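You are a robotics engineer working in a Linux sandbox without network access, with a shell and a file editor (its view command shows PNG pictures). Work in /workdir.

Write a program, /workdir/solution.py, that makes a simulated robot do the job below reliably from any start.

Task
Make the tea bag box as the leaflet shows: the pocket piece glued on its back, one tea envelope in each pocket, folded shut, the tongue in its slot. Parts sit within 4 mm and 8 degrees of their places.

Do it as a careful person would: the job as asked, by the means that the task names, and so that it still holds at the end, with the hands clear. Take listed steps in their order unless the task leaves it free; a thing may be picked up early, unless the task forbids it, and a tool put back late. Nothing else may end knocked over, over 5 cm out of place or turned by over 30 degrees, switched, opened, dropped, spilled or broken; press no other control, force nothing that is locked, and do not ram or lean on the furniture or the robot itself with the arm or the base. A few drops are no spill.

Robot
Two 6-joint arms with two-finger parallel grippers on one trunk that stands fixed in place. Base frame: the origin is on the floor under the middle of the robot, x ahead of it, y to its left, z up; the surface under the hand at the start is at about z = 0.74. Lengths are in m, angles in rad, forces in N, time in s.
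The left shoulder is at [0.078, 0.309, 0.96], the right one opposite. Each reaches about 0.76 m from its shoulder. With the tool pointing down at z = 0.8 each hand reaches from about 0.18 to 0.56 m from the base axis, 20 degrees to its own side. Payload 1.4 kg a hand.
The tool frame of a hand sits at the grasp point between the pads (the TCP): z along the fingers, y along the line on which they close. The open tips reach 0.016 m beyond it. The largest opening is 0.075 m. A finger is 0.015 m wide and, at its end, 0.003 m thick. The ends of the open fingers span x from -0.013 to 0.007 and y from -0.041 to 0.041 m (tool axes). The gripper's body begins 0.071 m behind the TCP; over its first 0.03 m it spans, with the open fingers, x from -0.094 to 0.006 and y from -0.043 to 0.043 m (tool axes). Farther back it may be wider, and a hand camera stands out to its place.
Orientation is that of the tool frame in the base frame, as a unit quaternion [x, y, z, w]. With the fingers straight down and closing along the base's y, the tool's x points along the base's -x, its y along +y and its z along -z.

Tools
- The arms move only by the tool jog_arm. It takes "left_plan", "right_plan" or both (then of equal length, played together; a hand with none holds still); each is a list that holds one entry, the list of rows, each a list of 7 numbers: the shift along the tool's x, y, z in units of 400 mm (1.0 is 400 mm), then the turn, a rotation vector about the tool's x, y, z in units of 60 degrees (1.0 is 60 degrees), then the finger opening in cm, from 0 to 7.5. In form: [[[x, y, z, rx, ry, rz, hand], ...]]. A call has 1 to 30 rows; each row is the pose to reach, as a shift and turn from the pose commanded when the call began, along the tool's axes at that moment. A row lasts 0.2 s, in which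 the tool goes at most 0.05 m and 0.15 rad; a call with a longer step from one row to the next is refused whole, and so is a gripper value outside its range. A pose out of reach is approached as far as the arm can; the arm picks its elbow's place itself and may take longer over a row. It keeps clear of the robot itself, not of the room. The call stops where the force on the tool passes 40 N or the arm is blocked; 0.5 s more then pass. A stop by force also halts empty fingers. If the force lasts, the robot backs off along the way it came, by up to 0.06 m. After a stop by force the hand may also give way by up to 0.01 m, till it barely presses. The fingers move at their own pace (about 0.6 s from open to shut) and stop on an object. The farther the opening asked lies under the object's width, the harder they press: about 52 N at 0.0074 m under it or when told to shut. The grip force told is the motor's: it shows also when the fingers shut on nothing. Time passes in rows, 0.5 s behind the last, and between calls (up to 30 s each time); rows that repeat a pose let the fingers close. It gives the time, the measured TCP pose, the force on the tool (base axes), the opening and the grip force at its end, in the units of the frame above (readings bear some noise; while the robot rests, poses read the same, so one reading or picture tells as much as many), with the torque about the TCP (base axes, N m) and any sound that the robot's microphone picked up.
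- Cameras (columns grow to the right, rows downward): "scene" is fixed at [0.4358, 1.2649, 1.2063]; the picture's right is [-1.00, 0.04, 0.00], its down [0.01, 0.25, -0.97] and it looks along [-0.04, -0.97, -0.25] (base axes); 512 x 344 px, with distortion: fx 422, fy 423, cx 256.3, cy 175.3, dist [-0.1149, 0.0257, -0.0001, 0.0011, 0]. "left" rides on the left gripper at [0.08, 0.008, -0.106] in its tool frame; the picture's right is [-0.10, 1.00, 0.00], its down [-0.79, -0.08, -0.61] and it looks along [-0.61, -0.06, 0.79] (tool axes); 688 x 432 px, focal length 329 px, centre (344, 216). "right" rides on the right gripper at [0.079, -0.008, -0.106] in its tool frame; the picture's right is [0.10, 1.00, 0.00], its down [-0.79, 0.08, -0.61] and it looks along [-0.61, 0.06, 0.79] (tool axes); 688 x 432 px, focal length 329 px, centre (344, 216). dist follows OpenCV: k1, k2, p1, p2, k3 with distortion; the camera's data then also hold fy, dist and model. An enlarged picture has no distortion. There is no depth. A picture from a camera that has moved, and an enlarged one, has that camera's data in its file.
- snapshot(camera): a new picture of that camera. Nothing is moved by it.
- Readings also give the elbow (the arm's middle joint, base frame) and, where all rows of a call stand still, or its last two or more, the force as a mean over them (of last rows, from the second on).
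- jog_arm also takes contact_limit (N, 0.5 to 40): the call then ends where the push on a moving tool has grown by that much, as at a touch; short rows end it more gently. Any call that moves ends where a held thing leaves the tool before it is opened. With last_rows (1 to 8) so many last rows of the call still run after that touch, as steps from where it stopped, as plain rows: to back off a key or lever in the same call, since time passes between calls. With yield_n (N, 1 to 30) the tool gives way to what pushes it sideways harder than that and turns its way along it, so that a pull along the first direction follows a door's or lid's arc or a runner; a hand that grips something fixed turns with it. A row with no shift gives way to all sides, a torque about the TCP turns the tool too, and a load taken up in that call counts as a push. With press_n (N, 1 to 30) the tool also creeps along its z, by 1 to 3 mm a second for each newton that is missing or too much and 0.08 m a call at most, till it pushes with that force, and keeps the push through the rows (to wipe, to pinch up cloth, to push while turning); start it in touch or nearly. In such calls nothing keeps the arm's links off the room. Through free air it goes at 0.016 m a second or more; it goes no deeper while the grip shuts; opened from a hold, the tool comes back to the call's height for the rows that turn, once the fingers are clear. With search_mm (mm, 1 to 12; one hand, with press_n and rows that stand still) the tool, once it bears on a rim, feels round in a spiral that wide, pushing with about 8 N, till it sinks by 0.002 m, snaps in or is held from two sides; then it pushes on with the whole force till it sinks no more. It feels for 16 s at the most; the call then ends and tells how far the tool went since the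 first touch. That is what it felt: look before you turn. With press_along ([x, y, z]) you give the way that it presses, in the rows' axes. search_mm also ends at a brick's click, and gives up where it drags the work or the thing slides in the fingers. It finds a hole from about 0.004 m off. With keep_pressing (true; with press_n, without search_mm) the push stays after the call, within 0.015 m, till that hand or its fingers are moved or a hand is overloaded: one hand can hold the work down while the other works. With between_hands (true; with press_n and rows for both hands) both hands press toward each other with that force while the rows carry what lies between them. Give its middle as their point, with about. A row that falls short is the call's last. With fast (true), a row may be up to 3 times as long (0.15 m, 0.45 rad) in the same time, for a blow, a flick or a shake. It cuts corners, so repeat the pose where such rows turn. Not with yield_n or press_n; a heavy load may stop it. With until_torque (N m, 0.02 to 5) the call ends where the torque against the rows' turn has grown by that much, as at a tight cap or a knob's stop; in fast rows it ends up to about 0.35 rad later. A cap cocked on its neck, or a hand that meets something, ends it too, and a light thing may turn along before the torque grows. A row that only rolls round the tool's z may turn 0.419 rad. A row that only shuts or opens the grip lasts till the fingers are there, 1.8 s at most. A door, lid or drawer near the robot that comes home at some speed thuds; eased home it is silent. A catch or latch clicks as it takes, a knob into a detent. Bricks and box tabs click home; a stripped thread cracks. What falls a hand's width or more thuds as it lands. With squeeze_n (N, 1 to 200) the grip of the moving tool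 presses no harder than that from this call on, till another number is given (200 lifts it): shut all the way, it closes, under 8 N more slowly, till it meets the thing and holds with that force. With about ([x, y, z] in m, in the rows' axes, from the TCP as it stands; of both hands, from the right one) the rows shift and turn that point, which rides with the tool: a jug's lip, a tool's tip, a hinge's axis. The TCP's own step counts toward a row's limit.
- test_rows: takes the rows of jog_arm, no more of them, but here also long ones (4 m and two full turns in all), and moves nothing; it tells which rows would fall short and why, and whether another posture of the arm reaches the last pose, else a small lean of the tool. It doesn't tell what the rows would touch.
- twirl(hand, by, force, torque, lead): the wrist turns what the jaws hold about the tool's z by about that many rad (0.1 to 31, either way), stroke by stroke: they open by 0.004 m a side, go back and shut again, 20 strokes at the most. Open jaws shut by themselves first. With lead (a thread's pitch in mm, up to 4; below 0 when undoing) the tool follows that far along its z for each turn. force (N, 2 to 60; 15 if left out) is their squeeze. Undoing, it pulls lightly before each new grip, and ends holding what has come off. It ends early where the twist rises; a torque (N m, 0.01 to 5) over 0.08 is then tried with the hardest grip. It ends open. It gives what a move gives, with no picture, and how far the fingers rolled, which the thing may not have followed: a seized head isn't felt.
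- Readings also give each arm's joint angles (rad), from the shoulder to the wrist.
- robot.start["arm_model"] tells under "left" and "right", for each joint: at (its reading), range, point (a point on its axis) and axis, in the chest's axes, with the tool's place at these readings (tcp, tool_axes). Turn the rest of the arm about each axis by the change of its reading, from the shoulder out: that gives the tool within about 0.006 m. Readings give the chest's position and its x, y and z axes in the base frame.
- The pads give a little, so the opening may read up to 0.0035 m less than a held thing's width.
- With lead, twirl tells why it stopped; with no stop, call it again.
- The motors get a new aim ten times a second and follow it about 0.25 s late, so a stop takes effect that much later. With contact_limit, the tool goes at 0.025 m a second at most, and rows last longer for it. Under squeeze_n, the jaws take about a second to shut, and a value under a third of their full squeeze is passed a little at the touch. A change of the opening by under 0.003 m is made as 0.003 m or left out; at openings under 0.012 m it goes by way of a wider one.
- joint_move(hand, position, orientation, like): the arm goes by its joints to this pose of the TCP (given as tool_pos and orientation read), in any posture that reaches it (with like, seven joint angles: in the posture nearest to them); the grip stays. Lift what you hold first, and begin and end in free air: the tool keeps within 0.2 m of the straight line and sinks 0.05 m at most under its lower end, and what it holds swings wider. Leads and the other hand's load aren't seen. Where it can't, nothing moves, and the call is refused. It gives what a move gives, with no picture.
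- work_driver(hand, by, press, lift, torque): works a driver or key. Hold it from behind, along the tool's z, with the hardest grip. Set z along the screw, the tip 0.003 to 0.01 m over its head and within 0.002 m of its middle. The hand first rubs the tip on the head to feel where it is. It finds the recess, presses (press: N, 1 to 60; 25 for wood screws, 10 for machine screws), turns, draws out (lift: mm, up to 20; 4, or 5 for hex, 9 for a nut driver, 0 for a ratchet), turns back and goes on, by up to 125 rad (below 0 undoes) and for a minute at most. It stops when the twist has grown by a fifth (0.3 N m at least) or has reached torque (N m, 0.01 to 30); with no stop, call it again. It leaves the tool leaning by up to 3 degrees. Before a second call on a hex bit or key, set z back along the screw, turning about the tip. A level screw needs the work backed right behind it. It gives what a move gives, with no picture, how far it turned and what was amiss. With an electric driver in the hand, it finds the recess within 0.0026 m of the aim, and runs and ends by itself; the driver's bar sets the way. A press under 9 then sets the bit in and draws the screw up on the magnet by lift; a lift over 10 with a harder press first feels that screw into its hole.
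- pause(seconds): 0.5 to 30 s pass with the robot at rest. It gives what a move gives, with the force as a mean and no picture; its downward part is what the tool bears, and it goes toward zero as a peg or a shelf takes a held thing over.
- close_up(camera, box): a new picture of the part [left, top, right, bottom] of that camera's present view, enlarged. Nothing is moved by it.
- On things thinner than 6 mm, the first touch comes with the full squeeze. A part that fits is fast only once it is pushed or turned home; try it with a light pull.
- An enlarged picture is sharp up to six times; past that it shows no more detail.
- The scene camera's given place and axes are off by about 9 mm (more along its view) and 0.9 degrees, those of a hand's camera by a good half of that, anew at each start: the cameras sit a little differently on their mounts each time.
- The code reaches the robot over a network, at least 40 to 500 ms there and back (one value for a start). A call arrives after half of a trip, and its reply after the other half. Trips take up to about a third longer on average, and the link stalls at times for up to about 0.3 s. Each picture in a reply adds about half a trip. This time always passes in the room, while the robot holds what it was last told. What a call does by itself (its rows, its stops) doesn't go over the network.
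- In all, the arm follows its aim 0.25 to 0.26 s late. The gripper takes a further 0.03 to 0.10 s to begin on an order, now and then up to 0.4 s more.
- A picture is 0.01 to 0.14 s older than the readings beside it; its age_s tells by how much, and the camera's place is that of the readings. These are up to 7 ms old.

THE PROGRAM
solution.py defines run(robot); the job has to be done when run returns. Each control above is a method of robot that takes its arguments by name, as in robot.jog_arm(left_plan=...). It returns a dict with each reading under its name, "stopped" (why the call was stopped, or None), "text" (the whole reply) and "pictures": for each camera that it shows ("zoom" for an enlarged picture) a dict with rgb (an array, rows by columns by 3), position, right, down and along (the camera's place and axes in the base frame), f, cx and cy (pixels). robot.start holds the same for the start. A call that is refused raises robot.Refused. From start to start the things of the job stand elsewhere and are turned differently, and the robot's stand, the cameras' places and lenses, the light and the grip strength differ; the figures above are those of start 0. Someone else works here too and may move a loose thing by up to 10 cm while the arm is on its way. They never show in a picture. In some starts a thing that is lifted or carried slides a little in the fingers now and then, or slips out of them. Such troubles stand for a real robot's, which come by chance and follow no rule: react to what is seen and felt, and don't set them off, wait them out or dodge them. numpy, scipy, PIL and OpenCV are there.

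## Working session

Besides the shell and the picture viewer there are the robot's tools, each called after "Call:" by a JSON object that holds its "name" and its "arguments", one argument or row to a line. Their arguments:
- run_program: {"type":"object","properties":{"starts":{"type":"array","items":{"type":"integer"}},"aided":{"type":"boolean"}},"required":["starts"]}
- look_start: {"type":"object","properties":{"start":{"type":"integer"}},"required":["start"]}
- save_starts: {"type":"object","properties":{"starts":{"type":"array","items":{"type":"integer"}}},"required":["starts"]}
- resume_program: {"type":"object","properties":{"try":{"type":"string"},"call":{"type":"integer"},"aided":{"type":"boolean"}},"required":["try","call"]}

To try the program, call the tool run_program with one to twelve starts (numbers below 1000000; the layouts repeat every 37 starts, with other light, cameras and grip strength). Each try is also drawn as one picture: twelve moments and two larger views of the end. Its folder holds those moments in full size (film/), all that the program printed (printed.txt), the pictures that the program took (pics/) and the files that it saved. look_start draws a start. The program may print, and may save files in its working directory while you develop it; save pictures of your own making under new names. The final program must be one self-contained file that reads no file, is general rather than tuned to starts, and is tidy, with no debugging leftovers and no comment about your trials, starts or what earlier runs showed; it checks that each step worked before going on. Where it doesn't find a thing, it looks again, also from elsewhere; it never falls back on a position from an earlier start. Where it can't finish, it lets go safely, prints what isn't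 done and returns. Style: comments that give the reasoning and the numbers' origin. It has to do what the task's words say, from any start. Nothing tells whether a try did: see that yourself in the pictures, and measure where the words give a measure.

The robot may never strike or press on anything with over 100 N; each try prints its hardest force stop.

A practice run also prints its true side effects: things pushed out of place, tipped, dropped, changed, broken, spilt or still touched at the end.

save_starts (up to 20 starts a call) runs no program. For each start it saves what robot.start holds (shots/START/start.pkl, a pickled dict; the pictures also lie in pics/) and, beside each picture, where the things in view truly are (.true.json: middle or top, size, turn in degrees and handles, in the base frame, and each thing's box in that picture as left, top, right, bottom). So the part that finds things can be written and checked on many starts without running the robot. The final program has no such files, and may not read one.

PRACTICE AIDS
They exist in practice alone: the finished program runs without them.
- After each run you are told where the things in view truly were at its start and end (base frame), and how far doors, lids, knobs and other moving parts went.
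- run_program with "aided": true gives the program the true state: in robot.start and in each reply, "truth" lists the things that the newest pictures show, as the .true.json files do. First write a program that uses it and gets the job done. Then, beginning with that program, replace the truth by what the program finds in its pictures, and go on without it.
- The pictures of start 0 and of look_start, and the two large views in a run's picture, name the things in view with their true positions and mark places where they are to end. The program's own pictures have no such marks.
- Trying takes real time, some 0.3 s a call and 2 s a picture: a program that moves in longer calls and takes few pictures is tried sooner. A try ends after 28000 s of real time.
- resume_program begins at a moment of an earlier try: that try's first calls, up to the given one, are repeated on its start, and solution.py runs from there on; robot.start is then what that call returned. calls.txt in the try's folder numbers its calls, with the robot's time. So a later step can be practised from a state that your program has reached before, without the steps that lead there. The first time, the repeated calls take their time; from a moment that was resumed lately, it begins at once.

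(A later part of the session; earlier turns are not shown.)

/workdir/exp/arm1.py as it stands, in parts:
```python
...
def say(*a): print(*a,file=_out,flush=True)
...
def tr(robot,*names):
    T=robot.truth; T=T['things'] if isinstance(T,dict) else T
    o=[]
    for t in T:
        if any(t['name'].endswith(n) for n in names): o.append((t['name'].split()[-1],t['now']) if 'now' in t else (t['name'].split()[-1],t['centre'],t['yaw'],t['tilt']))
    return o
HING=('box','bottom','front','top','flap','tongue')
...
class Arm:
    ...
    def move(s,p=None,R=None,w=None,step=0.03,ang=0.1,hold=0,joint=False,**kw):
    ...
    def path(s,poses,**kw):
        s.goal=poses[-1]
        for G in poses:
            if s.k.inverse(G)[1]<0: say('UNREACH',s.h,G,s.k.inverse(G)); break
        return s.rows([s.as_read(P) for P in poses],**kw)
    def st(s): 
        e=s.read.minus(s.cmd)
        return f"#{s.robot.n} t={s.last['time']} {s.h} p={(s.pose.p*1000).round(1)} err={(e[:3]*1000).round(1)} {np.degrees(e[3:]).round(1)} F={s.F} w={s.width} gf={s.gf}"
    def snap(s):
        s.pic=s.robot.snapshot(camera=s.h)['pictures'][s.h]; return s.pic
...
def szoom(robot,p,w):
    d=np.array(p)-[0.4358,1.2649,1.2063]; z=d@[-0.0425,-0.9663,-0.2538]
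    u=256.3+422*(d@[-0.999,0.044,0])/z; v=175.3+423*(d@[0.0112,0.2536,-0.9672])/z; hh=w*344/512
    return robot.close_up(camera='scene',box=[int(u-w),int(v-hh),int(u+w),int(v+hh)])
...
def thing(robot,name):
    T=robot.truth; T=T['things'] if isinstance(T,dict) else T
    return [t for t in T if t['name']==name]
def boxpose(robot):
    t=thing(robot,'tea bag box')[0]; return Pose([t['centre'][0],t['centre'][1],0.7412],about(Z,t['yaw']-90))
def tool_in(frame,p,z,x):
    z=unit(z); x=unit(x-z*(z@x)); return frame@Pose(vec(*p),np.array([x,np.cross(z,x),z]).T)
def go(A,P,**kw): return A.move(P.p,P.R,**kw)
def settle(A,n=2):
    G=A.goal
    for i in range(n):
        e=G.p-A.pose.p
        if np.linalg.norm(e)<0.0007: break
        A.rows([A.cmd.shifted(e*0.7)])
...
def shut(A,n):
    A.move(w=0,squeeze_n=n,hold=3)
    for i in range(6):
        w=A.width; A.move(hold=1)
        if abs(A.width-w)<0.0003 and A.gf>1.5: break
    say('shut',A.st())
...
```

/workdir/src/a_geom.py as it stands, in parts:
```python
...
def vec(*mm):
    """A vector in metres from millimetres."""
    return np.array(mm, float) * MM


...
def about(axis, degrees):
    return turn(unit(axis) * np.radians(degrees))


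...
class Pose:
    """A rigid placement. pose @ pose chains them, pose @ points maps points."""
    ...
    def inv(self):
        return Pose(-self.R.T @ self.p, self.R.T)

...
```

View /workdir/start0/pics/000_scene.png

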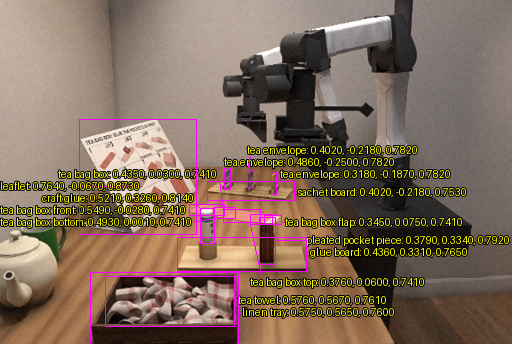

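```bash
cd /workdir; cat vis0.py; cat mont.py; cat exp/e4.py; ls runs/013_start0 runs/013_start0/pics runs/002_start0/pics| head -100; cat runs/013_start0/out.txt
```

```text
import cv2,json,numpy as np
from scipy.spatial.transform import Rotation as Rot
from scipy.optimize import least_squares
from scipy.ndimage import map_coordinates, gaussian_filter1d
np.set_printoptions(precision=3,suppress=True,linewidth=170)
def rv(v): return Rot.from_rotvec(v).as_matrix()
def cam(f):
    c=json.load(open(f[:-4]+'.json')); c['rgb']=cv2.imread(f)[...,::-1]
    R=np.array([c['right'],c['down'],c['along']]).T; U,_,V=np.linalg.svd(R); c['R']=U@V; c['p']=np.array(c['position']); return c
def proj(c,P,p=None,R=None):
    d=(P-(c['p'] if p is None else p))@(c['R'] if R is None else R)
    return np.stack([c['cx']+c['f']*d[...,0]/d[...,2]-.5,c['cy']+c['f']*d[...,1]/d[...,2]-.5],-1)
def red(rgb,s=0.7):
    f=cv2.GaussianBlur(rgb.astype(np.float32),(0,0),s)+8
    return np.log(f[...,2]*f[...,0]/f[...,1]**2)
def top(c,o,u,x0,x1,y0,y1,s=0.001):
    n=np.array([-u[1],u[0],0]); X,Y=np.meshgrid(np.arange(x0,x1,s),np.arange(y1,y0,-s)); P=o+X[...,None]*u+Y[...,None]*n
    uv=proj(c,P).astype(np.float32)
    return cv2.remap(np.ascontiguousarray(c['rgb']),uv[...,0],uv[...,1],cv2.INTER_CUBIC)
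def samples(segs,step):
    P=[];T=[]
    for a,b in segs:
        a=np.array(a,float);b=np.array(b,float);L=np.linalg.norm(b-a);n=max(2,int(L/step))
        for t in (np.arange(n)+.5)/n: P.append(a+(b-a)*t);T.append((b-a)/L)
    return np.array(P),np.array(T)
def search(c,W,G,P,T,rng,p,R):
    uv=proj(c,P,p,R); t=proj(c,P+T*1e-3,p,R)-uv; t/=np.linalg.norm(t,axis=1)[:,None]; n=np.c_[-t[:,1],t[:,0]]
    s=np.arange(-rng-3,rng+3.01,0.5); Q=uv[:,None]+s[None,:,None]*n[:,None]
    pr=map_coordinates(W,[Q[...,1],Q[...,0]],order=1,cval=np.nan); gr=map_coordinates(G,[Q[...,1],Q[...,0]],order=1,cval=0)
    g=gaussian_filter1d(pr,1.5,axis=1,order=1); g[:,:6]=0; g[:,-6:]=0; g=np.nan_to_num(g)
    dark=cv2.erode(gr,np.ones((1,11)))<45; g[dark]=0
    k=np.clip(g.argmax(1),1,len(s)-2); i=np.arange(len(k)); a,b,d=g[i,k-1],g[i,k],g[i,k+1]
    off=s[k]+0.25*(a-d)/np.minimum(a-2*b+d,-1e-9); ok=(b>0.02)&(a>0)&(d>0)
    return uv+off[:,None]*n,n,ok
def fitcam(c,P,T,rngs=(25,12,5,3,2),prior=1):
    W=red(c['rgb']); G=c['rgb'].max(2).astype(np.float32); x=np.zeros(6)
    for rng in rngs:
        m,n,ok=search(c,W,G,P,T,rng,c['p']+x[:3],rv(x[3:])@c['R'])
        f=lambda x: np.r_[((proj(c,P[ok],c['p']+x[:3],rv(x[3:])@c['R'])-m[ok])*n[ok]).sum(1),prior*x[:3]/0.03,prior*x[3:]/0.15]
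        r=least_squares(f,x,loss='soft_l1',f_scale=max(0.3,rng/8)); x=r.x
    return x,r.fun[:-6],(P[ok],m[ok],n[ok])
import sys,glob
from PIL import Image, ImageDraw
# usage: mont.py cols width rot files...  -> /tmp/m.png ; rot applies to hand-camera pictures (688 wide)
cols,w,rot=int(sys.argv[1]),int(sys.argv[2]),int(sys.argv[3])
ims=[(f,Image.open(f).convert('RGB')) for f in sys.argv[4:]]
ims=[(f,(i.rotate(rot,expand=True) if i.width!=512 and 'film' not in f else i).resize((w,int(i.height*w/i.width)),Image.LANCZOS)) for f,i in ims]
h=max(i.height for f,i in ims)
M=Image.new('RGB',(w*cols,h*((len(ims)+cols-1)//cols)))
for k,(f,i) in enumerate(ims):
    ImageDraw.Draw(i).text((3,3),f.split('/')[-1][:-4],fill=(255,255,0))
    M.paste(i,((k%cols)*w,(k//cols)*h))
M.save('/tmp/m.png')
def main(robot):
    L,R=Arm(robot,'left'),Arm(robot,'right'); L.w=0
    grip=lambda F,d=0: tool_in(F,(-d,0,31+d),X-Z,X+Z)
    T=Pose([0.36,0.17,0.74],about(Z,70))
    go(L,grip(T.shifted([0,0,0.1])),joint=True); say(L.st())
    go(L,grip(T.shifted([0,0,0.01])),step=0.015); L.snap(); say(tr(robot,'piece'))
    go(L,grip(T.shifted([0,0,-0.003])),step=0.004); say(L.st()); L.move(w=7.5,hold=1); go(L,grip(T,40),step=0.01); L.snap(); say(tr(robot,'piece'))
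    t=thing(robot,'pleated pocket piece')[0]; T=Pose(t['centre'][:2]+[0.74],about(Z,t['yaw']-90)); say(T)
    if T.R[1,0]<0: T=Pose(T.p,T.R@about(Z,180))
    top=lambda F,d=0: tool_in(F,(10,0,26+d),-Z,-X)
    go(L,top(T,60),joint=True); go(L,top(T,32),step=0.01); settle(L); L.snap(); go(L,top(T),step=0.006); shut(L,8)
    go(L,top(T,50)); B=Pose([0.416,0.021,0.7412],about(Z,-21))
    go(L,top(B,50),joint=True); go(L,top(B,10),step=0.01); settle(L); L.snap(); say(tr(robot,'piece','box'),L.st())
    go(L,top(B,-7),step=0.003); say(L.st()); robot.pause(seconds=5); szoom(robot,B.p,70); say(tr(robot,'piece',*HING))
    go(L,top(B,50),step=0.005); say(L.st()); szoom(robot,B.p,100); say(tr(robot,'piece',*HING))
    robot.pause(seconds=3); szoom(robot,B.p,100); say(tr(robot,'piece',*HING))
runs/002_start0/pics:
000_left.json
000_left.png
000_right.json
000_right.png
000_scene.json
000_scene.png
001_zoom.json
001_zoom.png
002_zoom.json
002_zoom.png
003_zoom.json
003_zoom.png

runs/013_start0:
calls.txt
film
film.png
log.pkl
out.txt
pics
printed.txt
solution.py

runs/013_start0/pics:
072_left.json
072_left.png
077_left.json
077_left.png
083_left.json
083_left.png
094_left.json
094_left.png
098_zoom.json
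098_zoom.png
100_zoom.json
100_zoom.png
103_zoom.json
103_zoom.png
#1 t=79.9 left p=[359.5 169.4 871.2] err=[-0.5 -0.5  0.3] [-0.4 -0.1  0.4] F=[-1.6  2.6  0.4] w=0.0677 gf=8.3
[('piece', [0.365, 0.167, 0.776], 160.0, 1)]
#4 t=83.8 left p=[359.1 169.8 768.7] err=[-0.9 -0.2  0.7] [-0.2  0.   0.4] F=[-0.9  0.2 -0.1] w=0.0677 gf=7.6
[('piece', [0.365, 0.168, 0.758], 160.0, 0)]
([365. 168. 740.] mm, [ 0.  0. 70.] deg)
shut #15 t=105.5 left p=[358.9 178.1 779.7] err=[-9.5  0.8 13.4] [-0.6  2.7 -0.5] F=[ 2.4  6.3 35.2] w=0.0659 gf=10.4
[('box', [0.416, 0.021, 0.741], 69.0, 0), ('piece', [0.364, 0.166, 0.758], 161.0, 0)] #20 t=113.3 left p=[425.2  17.6 777.6] err=[-0.1  0.1  2.5] [0.2 0.  0.3] F=[-1.7  1.6  0.2] w=0.0 gf=40.2
#21 t=115.2 left p=[425.7  17.5 763.1] err=[0.4 0.1 2.9] [ 0.  -0.1  0.3] F=[ 0.5 -0.8  0.6] w=0.0 gf=40.0
[('box', [0.416, 0.021, 0.741], 69.0, 0), ('piece', [0.364, 0.166, 0.758], 161.0, 0), ('bottom', 0.1), ('top', 0.1), ('flap', -0.0), ('front', 0.1), ('tongue', -0.0)]
#24 t=124.3 left p=[425.6  17.6 816.4] err=[ 0.3  0.2 -0.8] [0.1 0.  0.1] F=[-1.2  0.7 -1.2] w=0.0 gf=39.8
[('box', [0.416, 0.021, 0.741], 69.0, 0), ('piece', [0.364, 0.166, 0.758], 161.0, 0), ('bottom', 0.1), ('top', 0.1), ('flap', -0.0), ('front', 0.1), ('tongue', -0.0)]
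[('box', [0.416, 0.021, 0.741], 69.0, 0), ('piece', [0.364, 0.166, 0.758], 161.0, 0), ('bottom', 0.1), ('top', 0.1), ('flap', -0.0), ('front', 0.1), ('tongue', -0.0)]
```

```bash
cd /workdir; ls runs/003_start0/pics runs/004_start0/pics runs/005_start0/pics runs/012_start0/pics | grep -v json | tr '\n' ' '; python3 mont.py 2 688 0 runs/013_start0/pics/072_left.png runs/013_start0/pics/077_left.png runs/013_start0/pics/083_left.png runs/013_start0/pics/098_zoom.png
```

```text
runs/003_start0/pics: 000_left.png 000_right.png 000_scene.png  runs/004_start0/pics: 000_left.png 000_right.png 000_scene.png 002_right.png  runs/005_start0/pics: 000_left.png 000_right.png 000_scene.png 002_right.png 003_zoom.png 004_zoom.png 005_zoom.png 006_zoom.png 008_right.png 009_zoom.png 012_right.png 013_zoom.png 014_zoom.png 016_left.png 017_zoom.png 019_left.png 020_zoom.png 023_left.png 024_zoom.png 025_zoom.png  runs/012_start0/pics: 000_left.png 000_right.png 000_scene.png 013_left.png 044_left.png 061_left.png 066_left.png 
```

View /tmp/m.png

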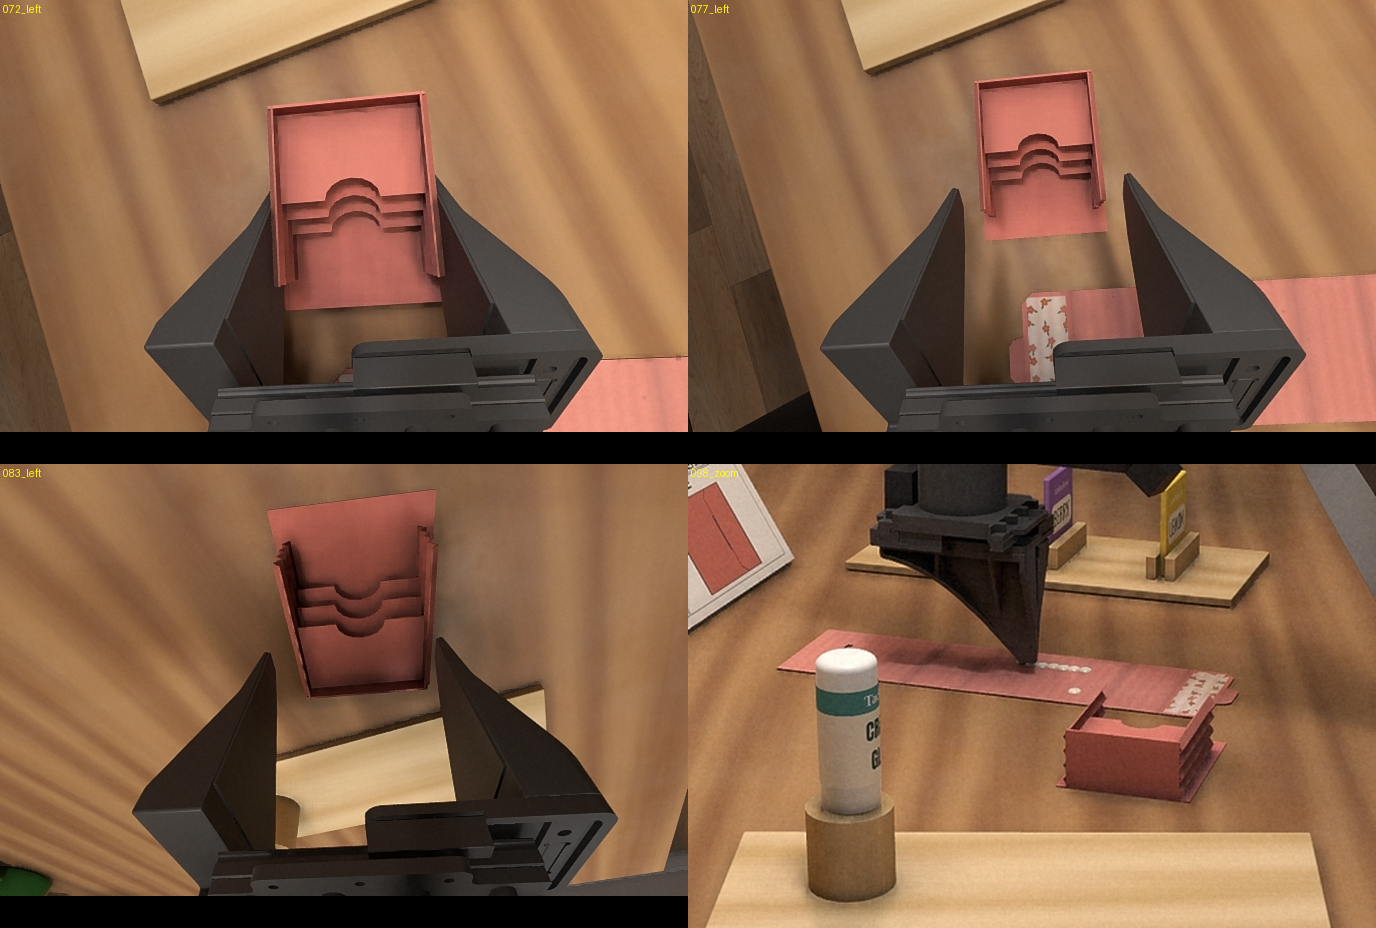

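```bash
cd /workdir; sed -n 50,80p runs/013_start0/calls.txt; cat runs/013_start0/pics/083_left.json | head -30; cat t6.py; ls pics | head
```

```text
50 69.8 s jog_arm
51 71.9 s jog_arm
52 73.0 s jog_arm
53 73.2 s snapshot
54 75.4 s jog_arm
55 79.9 s jog_arm
56 82.0 s jog_arm
57 82.2 s snapshot
58 83.8 s jog_arm
59 85.1 s jog_arm
60 87.1 s jog_arm
61 87.2 s snapshot
62 92.9 s jog_arm
63 94.2 s jog_arm
64 95.1 s jog_arm
65 96.0 s jog_arm
66 96.2 s snapshot
67 98.1 s jog_arm
68 104.5 s jog_arm
69 105.5 s jog_arm
70 107.5 s jog_arm
71 110.7 s jog_arm
72 112.4 s jog_arm
73 113.3 s jog_arm
74 113.5 s snapshot
75 115.2 s jog_arm
76 120.9 s pause
77 121.1 s close_up
78 124.3 s jog_arm
79 124.5 s close_up
80 128.3 s pause
{"position": [0.3418, 0.1023, 0.9071], "right": [-0.9189, 0.3942, -0.0147], "down": [0.2997, 0.7218, 0.6238], "along": [0.2565, 0.5688, -0.7815], "f": 329.4, "cx": 344.0, "cy": 216.0, "age_s": 0.13}from vis0 import *
from kin import Kin
import glob,pickle,sys
run=sys.argv[1] if len(sys.argv)>1 else 'runs/008_start0'
y=np.radians(-27); u=np.array([np.cos(y),np.sin(y),0]); n=np.array([-u[1],u[0],0]); o=np.array([0.435,0.03,0.7412])
w=lambda a,b:o+(a*u+b*n)/1000
segs=[(w(170,-40),w(-85,-40)),(w(-85,40),w(170,40)),(w(173,38),w(173,-38)),(w(-124,-8),w(-124,8))]
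P,T=samples(segs,0.003)
lg=pickle.load(open(run+'/log.pkl','rb')); st=lg['start']
for h in ('left','right'):
    K=Kin(st,h); views=[]; last=st
    files=sorted(glob.glob(run+f'/pics/*_{h}.png'))
    reads=[st]
    for nn,name,kw,r in lg['log']:
        if 'time' in r: last=r
        if name=='snapshot' and kw['camera']==h: reads.append(last)
    for f,r in zip(files,reads):
        c=cam(f); x,res,obs=fitcam(c,P,T)
        views.append((c,obs,np.array(r[h+'_joint angles']),np.array(r[h+'_tool_pos']),Rot.from_quat(r[h+'_orientation']).as_matrix()))
    def campose(v,x,mode):
        c,obs,q,p,R=v
        dq=np.zeros(7); dq[K.idx]=x[:6]
        p0,R0,PP,A=K.fk(q,True)
        if mode>1:
            tau=np.cross(A,np.array([PP[2]*.5+PP[3]*.5,PP[5]]).mean(0)-PP)[:,2]; tau[3:]=np.cross(A,(p0*.4+PP[5]*.6)-PP)[3:,2]
            dq[K.idx]-=tau*x[15:21]
        p1,R1=K.fk(q+dq); D=R1@R0.T
        return p1+D@(c['p']-p0)+R1@x[6:9], D@R@rv(x[9:12])@R.T@c['R'], p1-p0, Rot.from_matrix(D).as_rotvec()
    for mode in (1,2):
        def fun(x):
            out=[]
            for v in views:
                pc,Rc,_,_=campose(v,x,mode); Pp,m,nn=v[1]
                Pp=(Pp-o)@rv([0,0,x[14]]).T+o+[x[12],x[13],0]
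                out.append(((proj(v[0],Pp,pc,Rc)-m)*nn).sum(1)*0.3)
            return np.concatenate(out+[x[:6]/0.03,x[6:9]/0.004,x[9:12]/0.008,x[12:14]/0.0004,x[14:15]/0.005,x[15:]/0.1])
        r=least_squares(fun,np.zeros(21),loss='soft_l1',x_scale=0.01); x=r.x
        print(h,mode,'rms px',np.median(np.abs(r.fun[:-21]))/0.3*1.48,'dq',np.degrees(x[:6]),'cam',x[6:9]*1000,np.degrees(x[9:12]),'blank',x[12:14]*1000,np.degrees(x[14]),x[15:])
        k=0
        for v in views:
            N=len(v[1][0]); print('%.2f'%(np.median(np.abs(r.fun[k:k+N]))/0.3),end=' '); k+=N
        print()
    for v in views[:6]: a=campose(v,x,2); print('   tcp err',a[2]*1000,np.degrees(a[3]))
```

```bash
cd /workdir; python3 mont.py 2 688 0 runs/005_start0/pics/003_zoom.png runs/005_start0/pics/004_zoom.png runs/005_start0/pics/005_zoom.png runs/005_start0/pics/006_zoom.png
```

```text
(no output)
```

View /tmp/m.png

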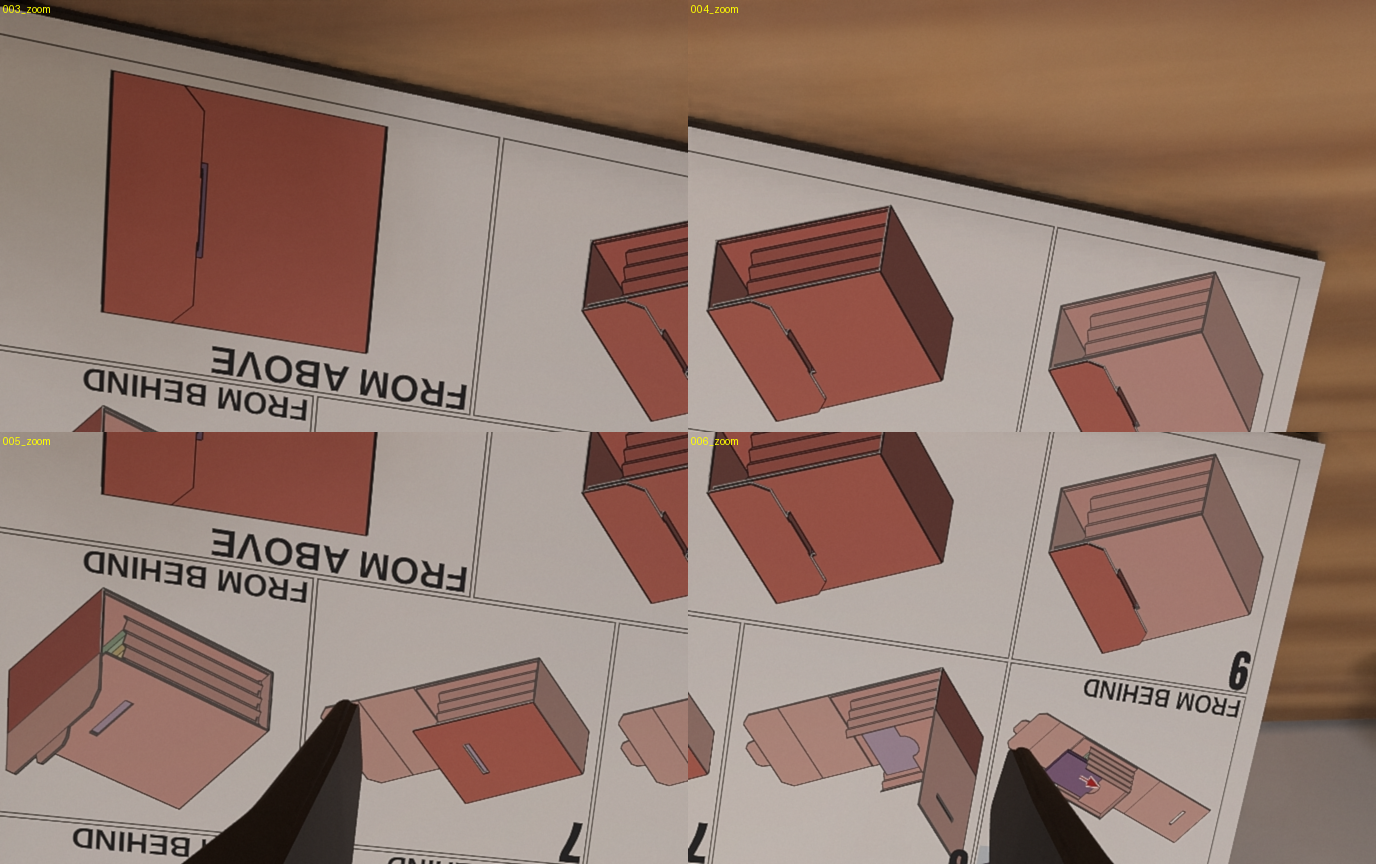

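```bash
cd /workdir; cat > exp/e5.py <<'EOF'
def main(robot):
    L,R=Arm(robot,'left'),Arm(robot,'right'); L.w=7.5
    say(robot.start.keys())
    T=Pose([0.365,0.168,0.74],about(Z,70))
    top=lambda F,d=0: tool_in(F,(10,0,26+d),-Z,-X)@Pose(vec(0,4,0))
    go(L,top(T,30),step=0.01); settle(L); L.snap(); go(L,top(T),step=0.006); say(L.st()); shut(L,8); L.snap()
    go(L,top(T,50)); B=Pose([0.416,0.021,0.7412],about(Z,-21))
    go(L,top(B,50),joint=True); go(L,top(B,10),step=0.01); settle(L); L.snap(); say(tr(robot,'piece','box'),L.st())
    t=thing(robot,'pleated pocket piece')[0]; b=thing(robot,'tea bag box')[0]
    d=np.array(b['centre'])-t['centre']; d[2]=0
    B=Pose(B.p+d,B.R@about(Z,b['yaw']-t['yaw'])); go(L,top(B,10),step=0.01); settle(L); L.snap(); say(tr(robot,'piece','box'),L.st())
    go(L,top(B,-7),step=0.003); say(L.st()); robot.pause(seconds=5); szoom(robot,B.p,70); say(tr(robot,'piece',*HING))
    go(L,top(B,50),step=0.005); say(L.st()); szoom(robot,B.p,100); say(tr(robot,'piece',*HING))
    robot.pause(seconds=3); szoom(robot,B.p,100); say(tr(robot,'piece',*HING))
EOF
cat src/a_geom.py exp/arm1.py exp/e5.py > solution.py
```

```text
(no output)
```

Call:
{"name": "resume_program", "arguments": {
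  "try": "013_start0",
  "call": 65,
  "aided": true
}}

```text
start 0: the program ran to its end; ended at 130 s after 24 calls; force stops 0; side effects: cozy pockets is still touched; picture: runs/014_start0/film.png
truly, at the start (base frame, m): tea bag box middle [0.435, 0.03, 0.741], turned 63.0 degrees; pleated pocket piece middle [0.379, 0.334, 0.792], turned -93.0 degrees; tea envelope middle [0.486, -0.25, 0.782], turned -110.0 degrees; tea envelope middle [0.318, -0.187, 0.782], turned -110.0 degrees; tea envelope middle [0.402, -0.218, 0.782], turned -110.0 degrees; sachet board middle [0.402, -0.218, 0.753], turned -110.0 degrees; tea bag box bottom middle [0.493, 0.001, 0.741], turned to 0.0 degrees (shut 90.0, open 0.0); tea bag box top middle [0.376, 0.06, 0.741], turned to 0.0 degrees (shut 90.0, open 0.0); craft glue middle [0.521, 0.326, 0.814], turned -93.0 degrees; glue board middle [0.436, 0.331, 0.765], turned -93.0 degrees; tea bag box front middle [0.549, -0.028, 0.741], turned to 0.0 degrees (shut 90.0, open 0.0); tea bag box flap middle [0.345, 0.075, 0.741], turned to 0.0 degrees (shut 90.0, open 0.0); tea bag box tongue middle [0.327, 0.084, 0.741], turned to 0.0 degrees (shut 90.0, open 0.0); tea towel middle [0.576, 0.567, 0.761], its own corners [[0.457, 0.638, 0.747], [0.457, 0.482, 0.759], [0.693, 0.496, 0.747], [0.693, 0.637, 0.747]], 32% lying open; linen tray middle [0.575, 0.565, 0.76], turned -90.0 degrees; leaflet middle [0.764, -0.067, 0.873], turned -110.0 degrees
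truly, at the end (base frame, m): tea bag box middle [0.416, 0.021, 0.788], turned 69.0 degrees; pleated pocket piece middle [0.418, 0.02, 0.807], turned 69.0 degrees; tea envelope middle [0.486, -0.25, 0.782], turned -110.0 degrees; tea envelope middle [0.318, -0.187, 0.782], turned -110.0 degrees; tea envelope middle [0.402, -0.218, 0.782], turned -110.0 degrees; tea bag box bottom middle [0.477, -0.002, 0.788], turned to 0.2 degrees (shut 90.0, open 0.0); tea bag box top middle [0.354, 0.044, 0.788], turned to 0.2 degrees (shut 90.0, open 0.0); tea bag box flap middle [0.322, 0.056, 0.788], turned to -0.0 degrees (shut 90.0, open 0.0); tea bag box front middle [0.536, -0.024, 0.788], turned to 0.1 degrees (shut 90.0, open 0.0); tea bag box tongue middle [0.303, 0.063, 0.788], turned to -0.0 degrees (shut 90.0, open 0.0); sachet board middle [0.402, -0.218, 0.753], turned -110.0 degrees; glue board middle [0.436, 0.331, 0.765], turned -93.0 degrees; craft glue middle [0.52, 0.326, 0.814], turned -93.0 degrees; leaflet middle [0.764, -0.067, 0.873], turned -110.0 degrees
truly, parts that move: tea bag box bottom turns from 90 (shut) to 0 (open) degrees: 0 at the start, 0 to 0.2 on the way, 0.2 at the end; tea bag box top turns from 90 (shut) to 0 (open) degrees: 0 at the start, 0 to 0.2 on the way, 0.2 at the end; tea bag box front turns from 90 (shut) to 0 (open) degrees: 0 at the start, 0 to 0.1 on the way, 0.1 at the end; tea bag box flap turns from 90 (shut) to 0 (open) degrees: 0 at the start, 0 to 0 on the way, -0 at the end; tea bag box tongue turns from 90 (shut) to 0 (open) degrees: 0 at the start, 0 to 0 on the way, -0 at the end
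```

```bash
cd /workdir; cat runs/014_start0/out.txt; tail -12 runs/014_start0/calls.txt; python3 mont.py 3 460 0 runs/014_start0/pics/*.png
```

```text
dict_keys(['stopped', 'text', 'time', 'left_tool_pos', 'left_orientation', 'left_force', 'left_torque', 'left_width', 'left_gripper_force', 'left_joint angles', 'left_elbow', 'right_tool_pos', 'right_orientation', 'right_force', 'right_torque', 'right_width', 'right_gripper_force', 'right_joint angles', 'right_elbow', "left joints allow a turn about the tool's z of", 'chest position', 'chest axes', 'truth', 'pictures', 'arm_model'])
#4 t=100.0 left p=[365.5 178.8 766.3] err=[1.  0.1 0.3] [ 0.1 -0.3  0.1] F=[-0.4 -0.3  0.1] w=0.0745 gf=0.1
shut #6 t=103.0 left p=[365.6 177.8 765.4] err=[ 1.1 -0.9 -0.6] [-0.2 -0.1  0.1] F=[-0.7 -0.4 -0.5] w=0.0677 gf=8.5
[('box', [0.416, 0.021, 0.741], 69.0, 0), ('piece', [0.42, 0.025, 0.768], 70.0, 1)] #13 t=111.2 left p=[426.8  21.5 775.9] err=[ 1.3 -0.  -0.3] [-0.2  0.2  0.5] F=[ 2.  -2.1  0.1] w=0.0677 gf=8.6
[('box', [0.416, 0.021, 0.741], 69.0, 0), ('piece', [0.417, 0.021, 0.768], 69.0, 1)] #17 t=114.2 left p=[423.1  16.4 776.8] err=[ 1.1 -0.8 -1.1] [-0.2 -0.   0.6] F=[ 0.3 -0.6 -1.5] w=0.0677 gf=8.4
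#18 t=116.3 left p=[423.7  16.5 766.6] err=[ 0.9 -0.4  6.4] [-0.2 -0.2  0.7] F=[-1.8  2.8  6.5] w=0.0677 gf=9.3
[('box', [0.416, 0.021, 0.741], 69.0, 0), ('piece', [0.418, 0.02, 0.76], 69.0, 1), ('bottom', 0.2), ('top', 0.2), ('flap', -0.0), ('front', 0.1), ('tongue', -0.0)]
#21 t=125.5 left p=[423.9  16.  815.4] err=[ 1.2 -0.9 -1.8] [-0.2 -0.2  0.6] F=[ 0.5  0.  -0.5] w=0.0677 gf=9.1
[('box', [0.416, 0.021, 0.788], 69.0, 0), ('piece', [0.418, 0.02, 0.807], 69.0, 1), ('bottom', 0.2), ('top', 0.2), ('flap', -0.0), ('front', 0.1), ('tongue', -0.0)]
[('box', [0.416, 0.021, 0.788], 69.0, 0), ('piece', [0.418, 0.02, 0.807], 69.0, 1), ('bottom', 0.2), ('top', 0.2), ('flap', -0.0), ('front', 0.1), ('tongue', -0.0)]
78 111.4 s snapshot
79 112.4 s jog_arm
80 113.2 s jog_arm
81 114.2 s jog_arm
82 114.3 s snapshot
83 116.3 s jog_arm
84 122.0 s pause
85 122.2 s close_up
86 125.5 s jog_arm
87 125.7 s close_up
88 129.5 s pause
89 129.8 s close_up
```

View /tmp/m.png

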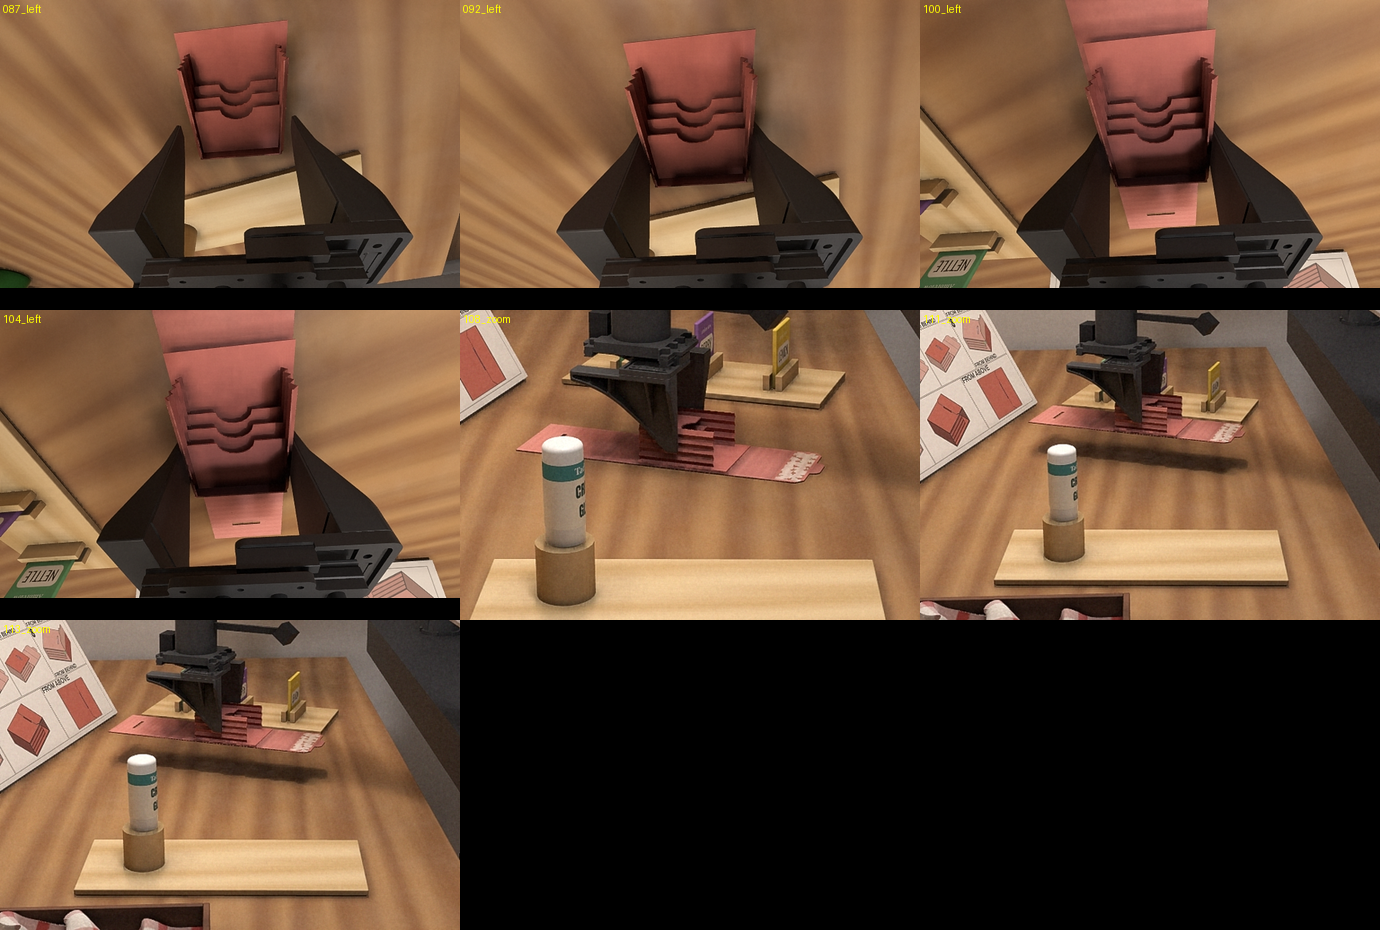

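```bash
cd /workdir; cat > exp/e6.py <<'EOF'
def hs(robot,tag,p=None):
    szoom(robot,p if p is not None else [0.42,0.02,0.8],90); say(tag,tr(robot,*HING))
def main(robot):
    L,R=Arm(robot,'left'),Arm(robot,'right'); L.w=0
    B0=Pose([0.416,0.021,0.788],about(Z,-21)); G=B0.inv()@L.pose
    R.move(p=[0.3,-0.3,0.95])
    def box(p,pitch,yaw=-21): return Pose(p,about(Z,yaw)@about(Y,-pitch))@G
    go(L,box([0.40,0.06,0.86],0)); go(L,box([0.42,0.05,0.86],50))
    for z in (0.83,0.81,0.795,0.785,0.78):
        go(L,box([0.42,0.05,z],50),step=0.006); hs(robot,z); say(L.st())
    go(L,box([0.42,0.05,0.86],50),step=0.01); hs(robot,'up')
    go(L,box([0.42,0.05,0.82],50),step=0.01);
    go(L,box([0.44,0.04,0.80],80),step=0.01);hs(robot,'80')
    go(L,box([0.44,0.04,0.79],80),step=0.006);hs(robot,'80'); say(L.st())
    go(L,box([0.44,0.04,0.87],80),step=0.01); hs(robot,'up')
    robot.pause(seconds=20); hs(robot,'later')
EOF
cat src/a_geom.py exp/arm1.py exp/e6.py > solution.py
```

```text
(no output)
```

Call:
{"name": "resume_program", "arguments": {
  "try": "014_start0",
  "call": 86,
  "aided": true
}}

```text
start 0: the program crashed; ended at 143 s after 16 calls; force stops 0; side effects: cozy pockets is still touched; picture: runs/015_start0/film.png
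truly, at the start (base frame, m): tea bag box middle [0.435, 0.03, 0.741], turned 63.0 degrees; pleated pocket piece middle [0.379, 0.334, 0.792], turned -93.0 degrees; tea envelope middle [0.486, -0.25, 0.782], turned -110.0 degrees; tea envelope middle [0.318, -0.187, 0.782], turned -110.0 degrees; tea envelope middle [0.402, -0.218, 0.782], turned -110.0 degrees; sachet board middle [0.402, -0.218, 0.753], turned -110.0 degrees; tea bag box bottom middle [0.493, 0.001, 0.741], turned to 0.0 degrees (shut 90.0, open 0.0); tea bag box top middle [0.376, 0.06, 0.741], turned to 0.0 degrees (shut 90.0, open 0.0); craft glue middle [0.521, 0.326, 0.814], turned -93.0 degrees; glue board middle [0.436, 0.331, 0.765], turned -93.0 degrees; tea bag box front middle [0.549, -0.028, 0.741], turned to 0.0 degrees (shut 90.0, open 0.0); tea bag box flap middle [0.345, 0.075, 0.741], turned to 0.0 degrees (shut 90.0, open 0.0); tea bag box tongue middle [0.327, 0.084, 0.741], turned to 0.0 degrees (shut 90.0, open 0.0); tea towel middle [0.576, 0.567, 0.761], its own corners [[0.457, 0.638, 0.747], [0.457, 0.482, 0.759], [0.693, 0.496, 0.747], [0.693, 0.637, 0.747]], 32% lying open; linen tray middle [0.575, 0.565, 0.76], turned -90.0 degrees; leaflet middle [0.764, -0.067, 0.873], turned -110.0 degrees
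truly, at the end (base frame, m): tea bag box middle [0.422, 0.048, 0.82], turned 68.0 degrees; pleated pocket piece middle [0.409, 0.053, 0.834], turned 69.0 degrees; tea envelope middle [0.486, -0.25, 0.782], turned -110.0 degrees; tea envelope middle [0.318, -0.187, 0.782], turned -110.0 degrees; tea envelope middle [0.402, -0.218, 0.782], turned -110.0 degrees; tea bag box bottom middle [0.461, 0.032, 0.869], turned to 0.2 degrees (shut 90.0, open 0.0); tea bag box top middle [0.378, 0.065, 0.775], turned to 18.9 degrees (shut 90.0, open 0.0); tea bag box flap middle [0.35, 0.076, 0.757], turned to 1.4 degrees (shut 90.0, open 0.0); tea bag box front middle [0.499, 0.017, 0.918], turned to 0.1 degrees (shut 90.0, open 0.0); tea bag box tongue middle [0.334, 0.083, 0.748], turned to 1.5 degrees (shut 90.0, open 0.0); sachet board middle [0.402, -0.218, 0.753], turned -110.0 degrees; craft glue middle [0.52, 0.326, 0.814], turned -93.0 degrees; glue board middle [0.436, 0.331, 0.765], turned -93.0 degrees; leaflet middle [0.764, -0.067, 0.873], turned -110.0 degrees
truly, parts that move: tea bag box bottom turns from 90 (shut) to 0 (open) degrees: 0 at the start, 0 to 0.2 on the way, 0.2 at the end; tea bag box top turns from 90 (shut) to 0 (open) degrees: 0 at the start, 0 to 44 on the way, 18.9 at the end; tea bag box front turns from 90 (shut) to 0 (open) degrees: 0 at the start, 0 to 0.1 on the way, 0.1 at the end; tea bag box flap turns from 90 (shut) to 0 (open) degrees: 0 at the start, 0 to 7.5 on the way, 1.4 at the end; tea bag box tongue turns from 90 (shut) to 0 (open) degrees: 0 at the start, 0 to 4.4 on the way, 1.5 at the end
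Traceback (most recent call last):
  File "solution.py", line 220, in run
    try: main(robot)
         ~~~~^^^^^^^
  File "solution.py", line 257, in main
    go(L,box([0.44,0.04,0.80],80),step=0.01);hs(robot,'80')
    ~~^^^^^^^^^^^^^^^^^^^^^^^^^^^^^^^^^^^^^^
  File "solution.py", line 230, in go
    def go(A,P,**kw): return A.move(P.p,P.R,**kw)
                             ~~~~~~^^^^^^^^^^^^^^
  File "solution.py", line 183, in move
    if s.k.inverse(G)[1]<0: raise Exception(str(('UNREACH',s.h,G,s.k.inverse(G))))
                            ^^^^^^^^^^^^^^^^^^^^^^^^^^^^^^^^^^^^^^^^^^^^^^^^^^^^^^
Exception: ('UNREACH', 'left', ([415.7  47.7 813.8] mm, [ 18.8  98.4 -15.2] deg), (array([ 0.7514,  0.7619,  2.5725, -1.5799,  1.9472,  0.0607]), np.float64(-0.043983778696488285)))
```

```bash
cd /workdir; cat runs/015_start0/out.txt; python3 mont.py 4 340 0 runs/015_start0/pics/*.png
```

```text
0.83 [('box', [0.423, 0.047, 0.831], 68.0, 50), ('bottom', 0.2), ('top', 4.6), ('flap', 1.6), ('front', 0.1), ('tongue', 0.2)]
#5 t=132.3 left p=[405.3  53.8 857.5] err=[ 0.  -0.2  2.8] [-0.4  0.  -0.4] F=[0.1 0.  1.7] w=0.0677 gf=8.9
0.81 [('box', [0.423, 0.047, 0.811], 68.0, 50), ('bottom', 0.2), ('top', 19.0), ('flap', 7.5), ('front', 0.1), ('tongue', 4.4)]
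#7 t=134.1 left p=[405.4  53.8 837.9] err=[ 0.1 -0.2  3.3] [-0.4 -0.1 -0.4] F=[-0.2 -0.3  1.8] w=0.0677 gf=8.6
0.795 [('box', [0.423, 0.047, 0.796], 68.0, 50), ('bottom', 0.2), ('top', 30.8), ('flap', 7.5), ('front', 0.1), ('tongue', 4.4)]
#9 t=135.7 left p=[405.3  54.5 823. ] err=[0.1 0.5 3.3] [-0.3 -0.1 -0.4] F=[ 0.5 -0.6  1.8] w=0.0677 gf=8.5
0.785 [('box', [0.423, 0.047, 0.785], 68.0, 50), ('bottom', 0.2), ('top', 38.9), ('flap', 7.5), ('tongue', 3.0), ('front', 0.1)]
#11 t=137.1 left p=[405.4  53.8 812.2] err=[ 0.2 -0.2  2.5] [-0.2  0.2 -0.3] F=[ 0.  -0.4  1.1] w=0.0677 gf=8.8
0.78 [('box', [0.423, 0.047, 0.78], 68.0, 50), ('bottom', 0.2), ('top', 44.0), ('flap', 5.7), ('tongue', 1.4), ('front', 0.1)]
#13 t=138.3 left p=[405.3  53.8 807. ] err=[ 0.  -0.3  2.4] [-0.2  0.2 -0.3] F=[-1.2  1.4  1.4] w=0.0677 gf=8.8
up [('box', [0.422, 0.048, 0.858], 68.0, 50), ('bottom', 0.2), ('top', 18.9), ('flap', 1.4), ('front', 0.1), ('tongue', 1.5)]
```

View /tmp/m.png

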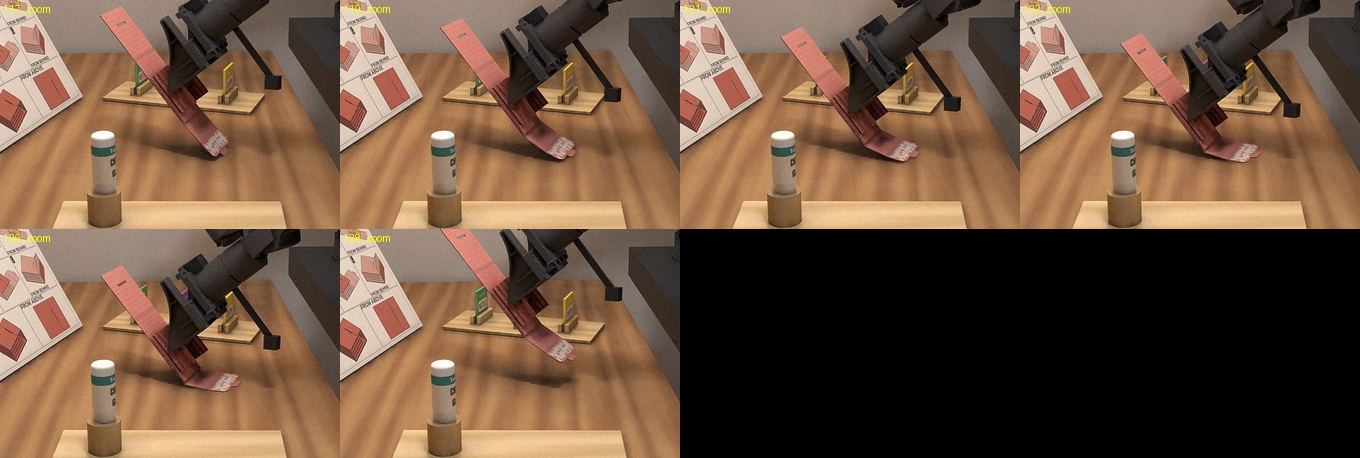

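```bash
cd /workdir
cat >> exp/arm1.py <<'EOF'

def hs(robot,tag,p=None,w=70):
    szoom(robot,p if p is not None else [0.36,0.08,0.8],w); say(tag,' '.join(f"{a[0]}={a[1]}"+(f"/{a[2]}/{a[3]}" if len(a)>2 else '') for a in tr(robot,*HING)))
def tip(F,u,w,lean,v=0):
    z=np.array([-np.sin(np.radians(lean)),0,-np.cos(np.radians(lean))])
    return tool_in(F,(u,v,w),z,Y)@Pose(vec(3,0,-16))
EOF
cat > exp/e7.py <<'EOF'
def main(robot):
    L,R=Arm(robot,'left'),Arm(robot,'right'); L.w=0
    B0=Pose([0.416,0.021,0.788],about(Z,-21)); G=B0.inv()@L.pose
    R.move(p=[0.3,-0.3,0.95],w=0,squeeze_n=15)
    def box(p,pitch,yaw=60): return Pose(p,about(Z,yaw)@about(Y,-pitch))@G
    go(L,box([0.35,0.12,0.86],0),joint=True); go(L,box([0.35,0.12,0.86],50))
    go(L,box([0.35,0.12,0.779],50),step=0.01); hs(robot,'top down'); go(L,box([0.35,0.12,0.85],50),step=0.02)
    go(L,box([0.33,0.10,0.85],0)); hs(robot,'level');  go(L,box([0.33,0.10,0.89],-48))
    go(L,box([0.33,0.10,0.779],-48),step=0.01); hs(robot,'front down'); go(L,box([0.33,0.10,0.85],-48),step=0.02)
    go(L,box([0.36,0.10,0.80],0,75)); hs(robot,'level'); go(L,box([0.36,0.10,0.741],0,75),step=0.008); L.move(w=7.5,hold=1)
    go(L,box([0.36,0.10,0.82],0,75),step=0.015); hs(robot,'set down')
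    B=boxpose(robot)
    go(L,tip(B,190,90,40),joint=True,w=0,squeeze_n=15)
    go(R,tip(B,-60,60,-35),joint=True); R.snap(); go(R,tip(B,-38,8,-35),step=0.01); settle(R); R.snap(); go(R,tip(B,-38,-4,-35),step=0.004); say(R.st()); hs(robot,'held')
    go(L,tip(B,185,25,45)); L.snap()
    def arc(r,a): return (46+r*np.cos(np.radians(a)),r*np.sin(np.radians(a)))
    L.path([tip(B,*arc(r,a),45) for r,a in ((130,12),(118,15),(112,22),(110,32),(108,42),(100,52),(90,62),(80,72),(74,80),(73,87))]); hs(robot,'up'); L.snap()
    def arc2(r,a): return (45+r*np.cos(np.radians(a)),39+r*np.sin(np.radians(a)))
    L.path([tip(B,*arc2(r,a),35) for r,a in ((35,95),(35,110),(36,125),(37,140))]); hs(robot,'half'); L.snap()
    L.path([tip(B,*arc2(r,a),35) for r,a in ((38,150),(39,160),(40,170),(41,180),(42,186))]); hs(robot,'over'); L.snap(); say(L.st())
    go(R,tip(B,-75,50,-35),step=0.01);  hs(robot,'B off'); R.snap()
EOF
cat src/a_geom.py exp/arm1.py exp/e7.py > solution.py
```

```text
(no output)
```

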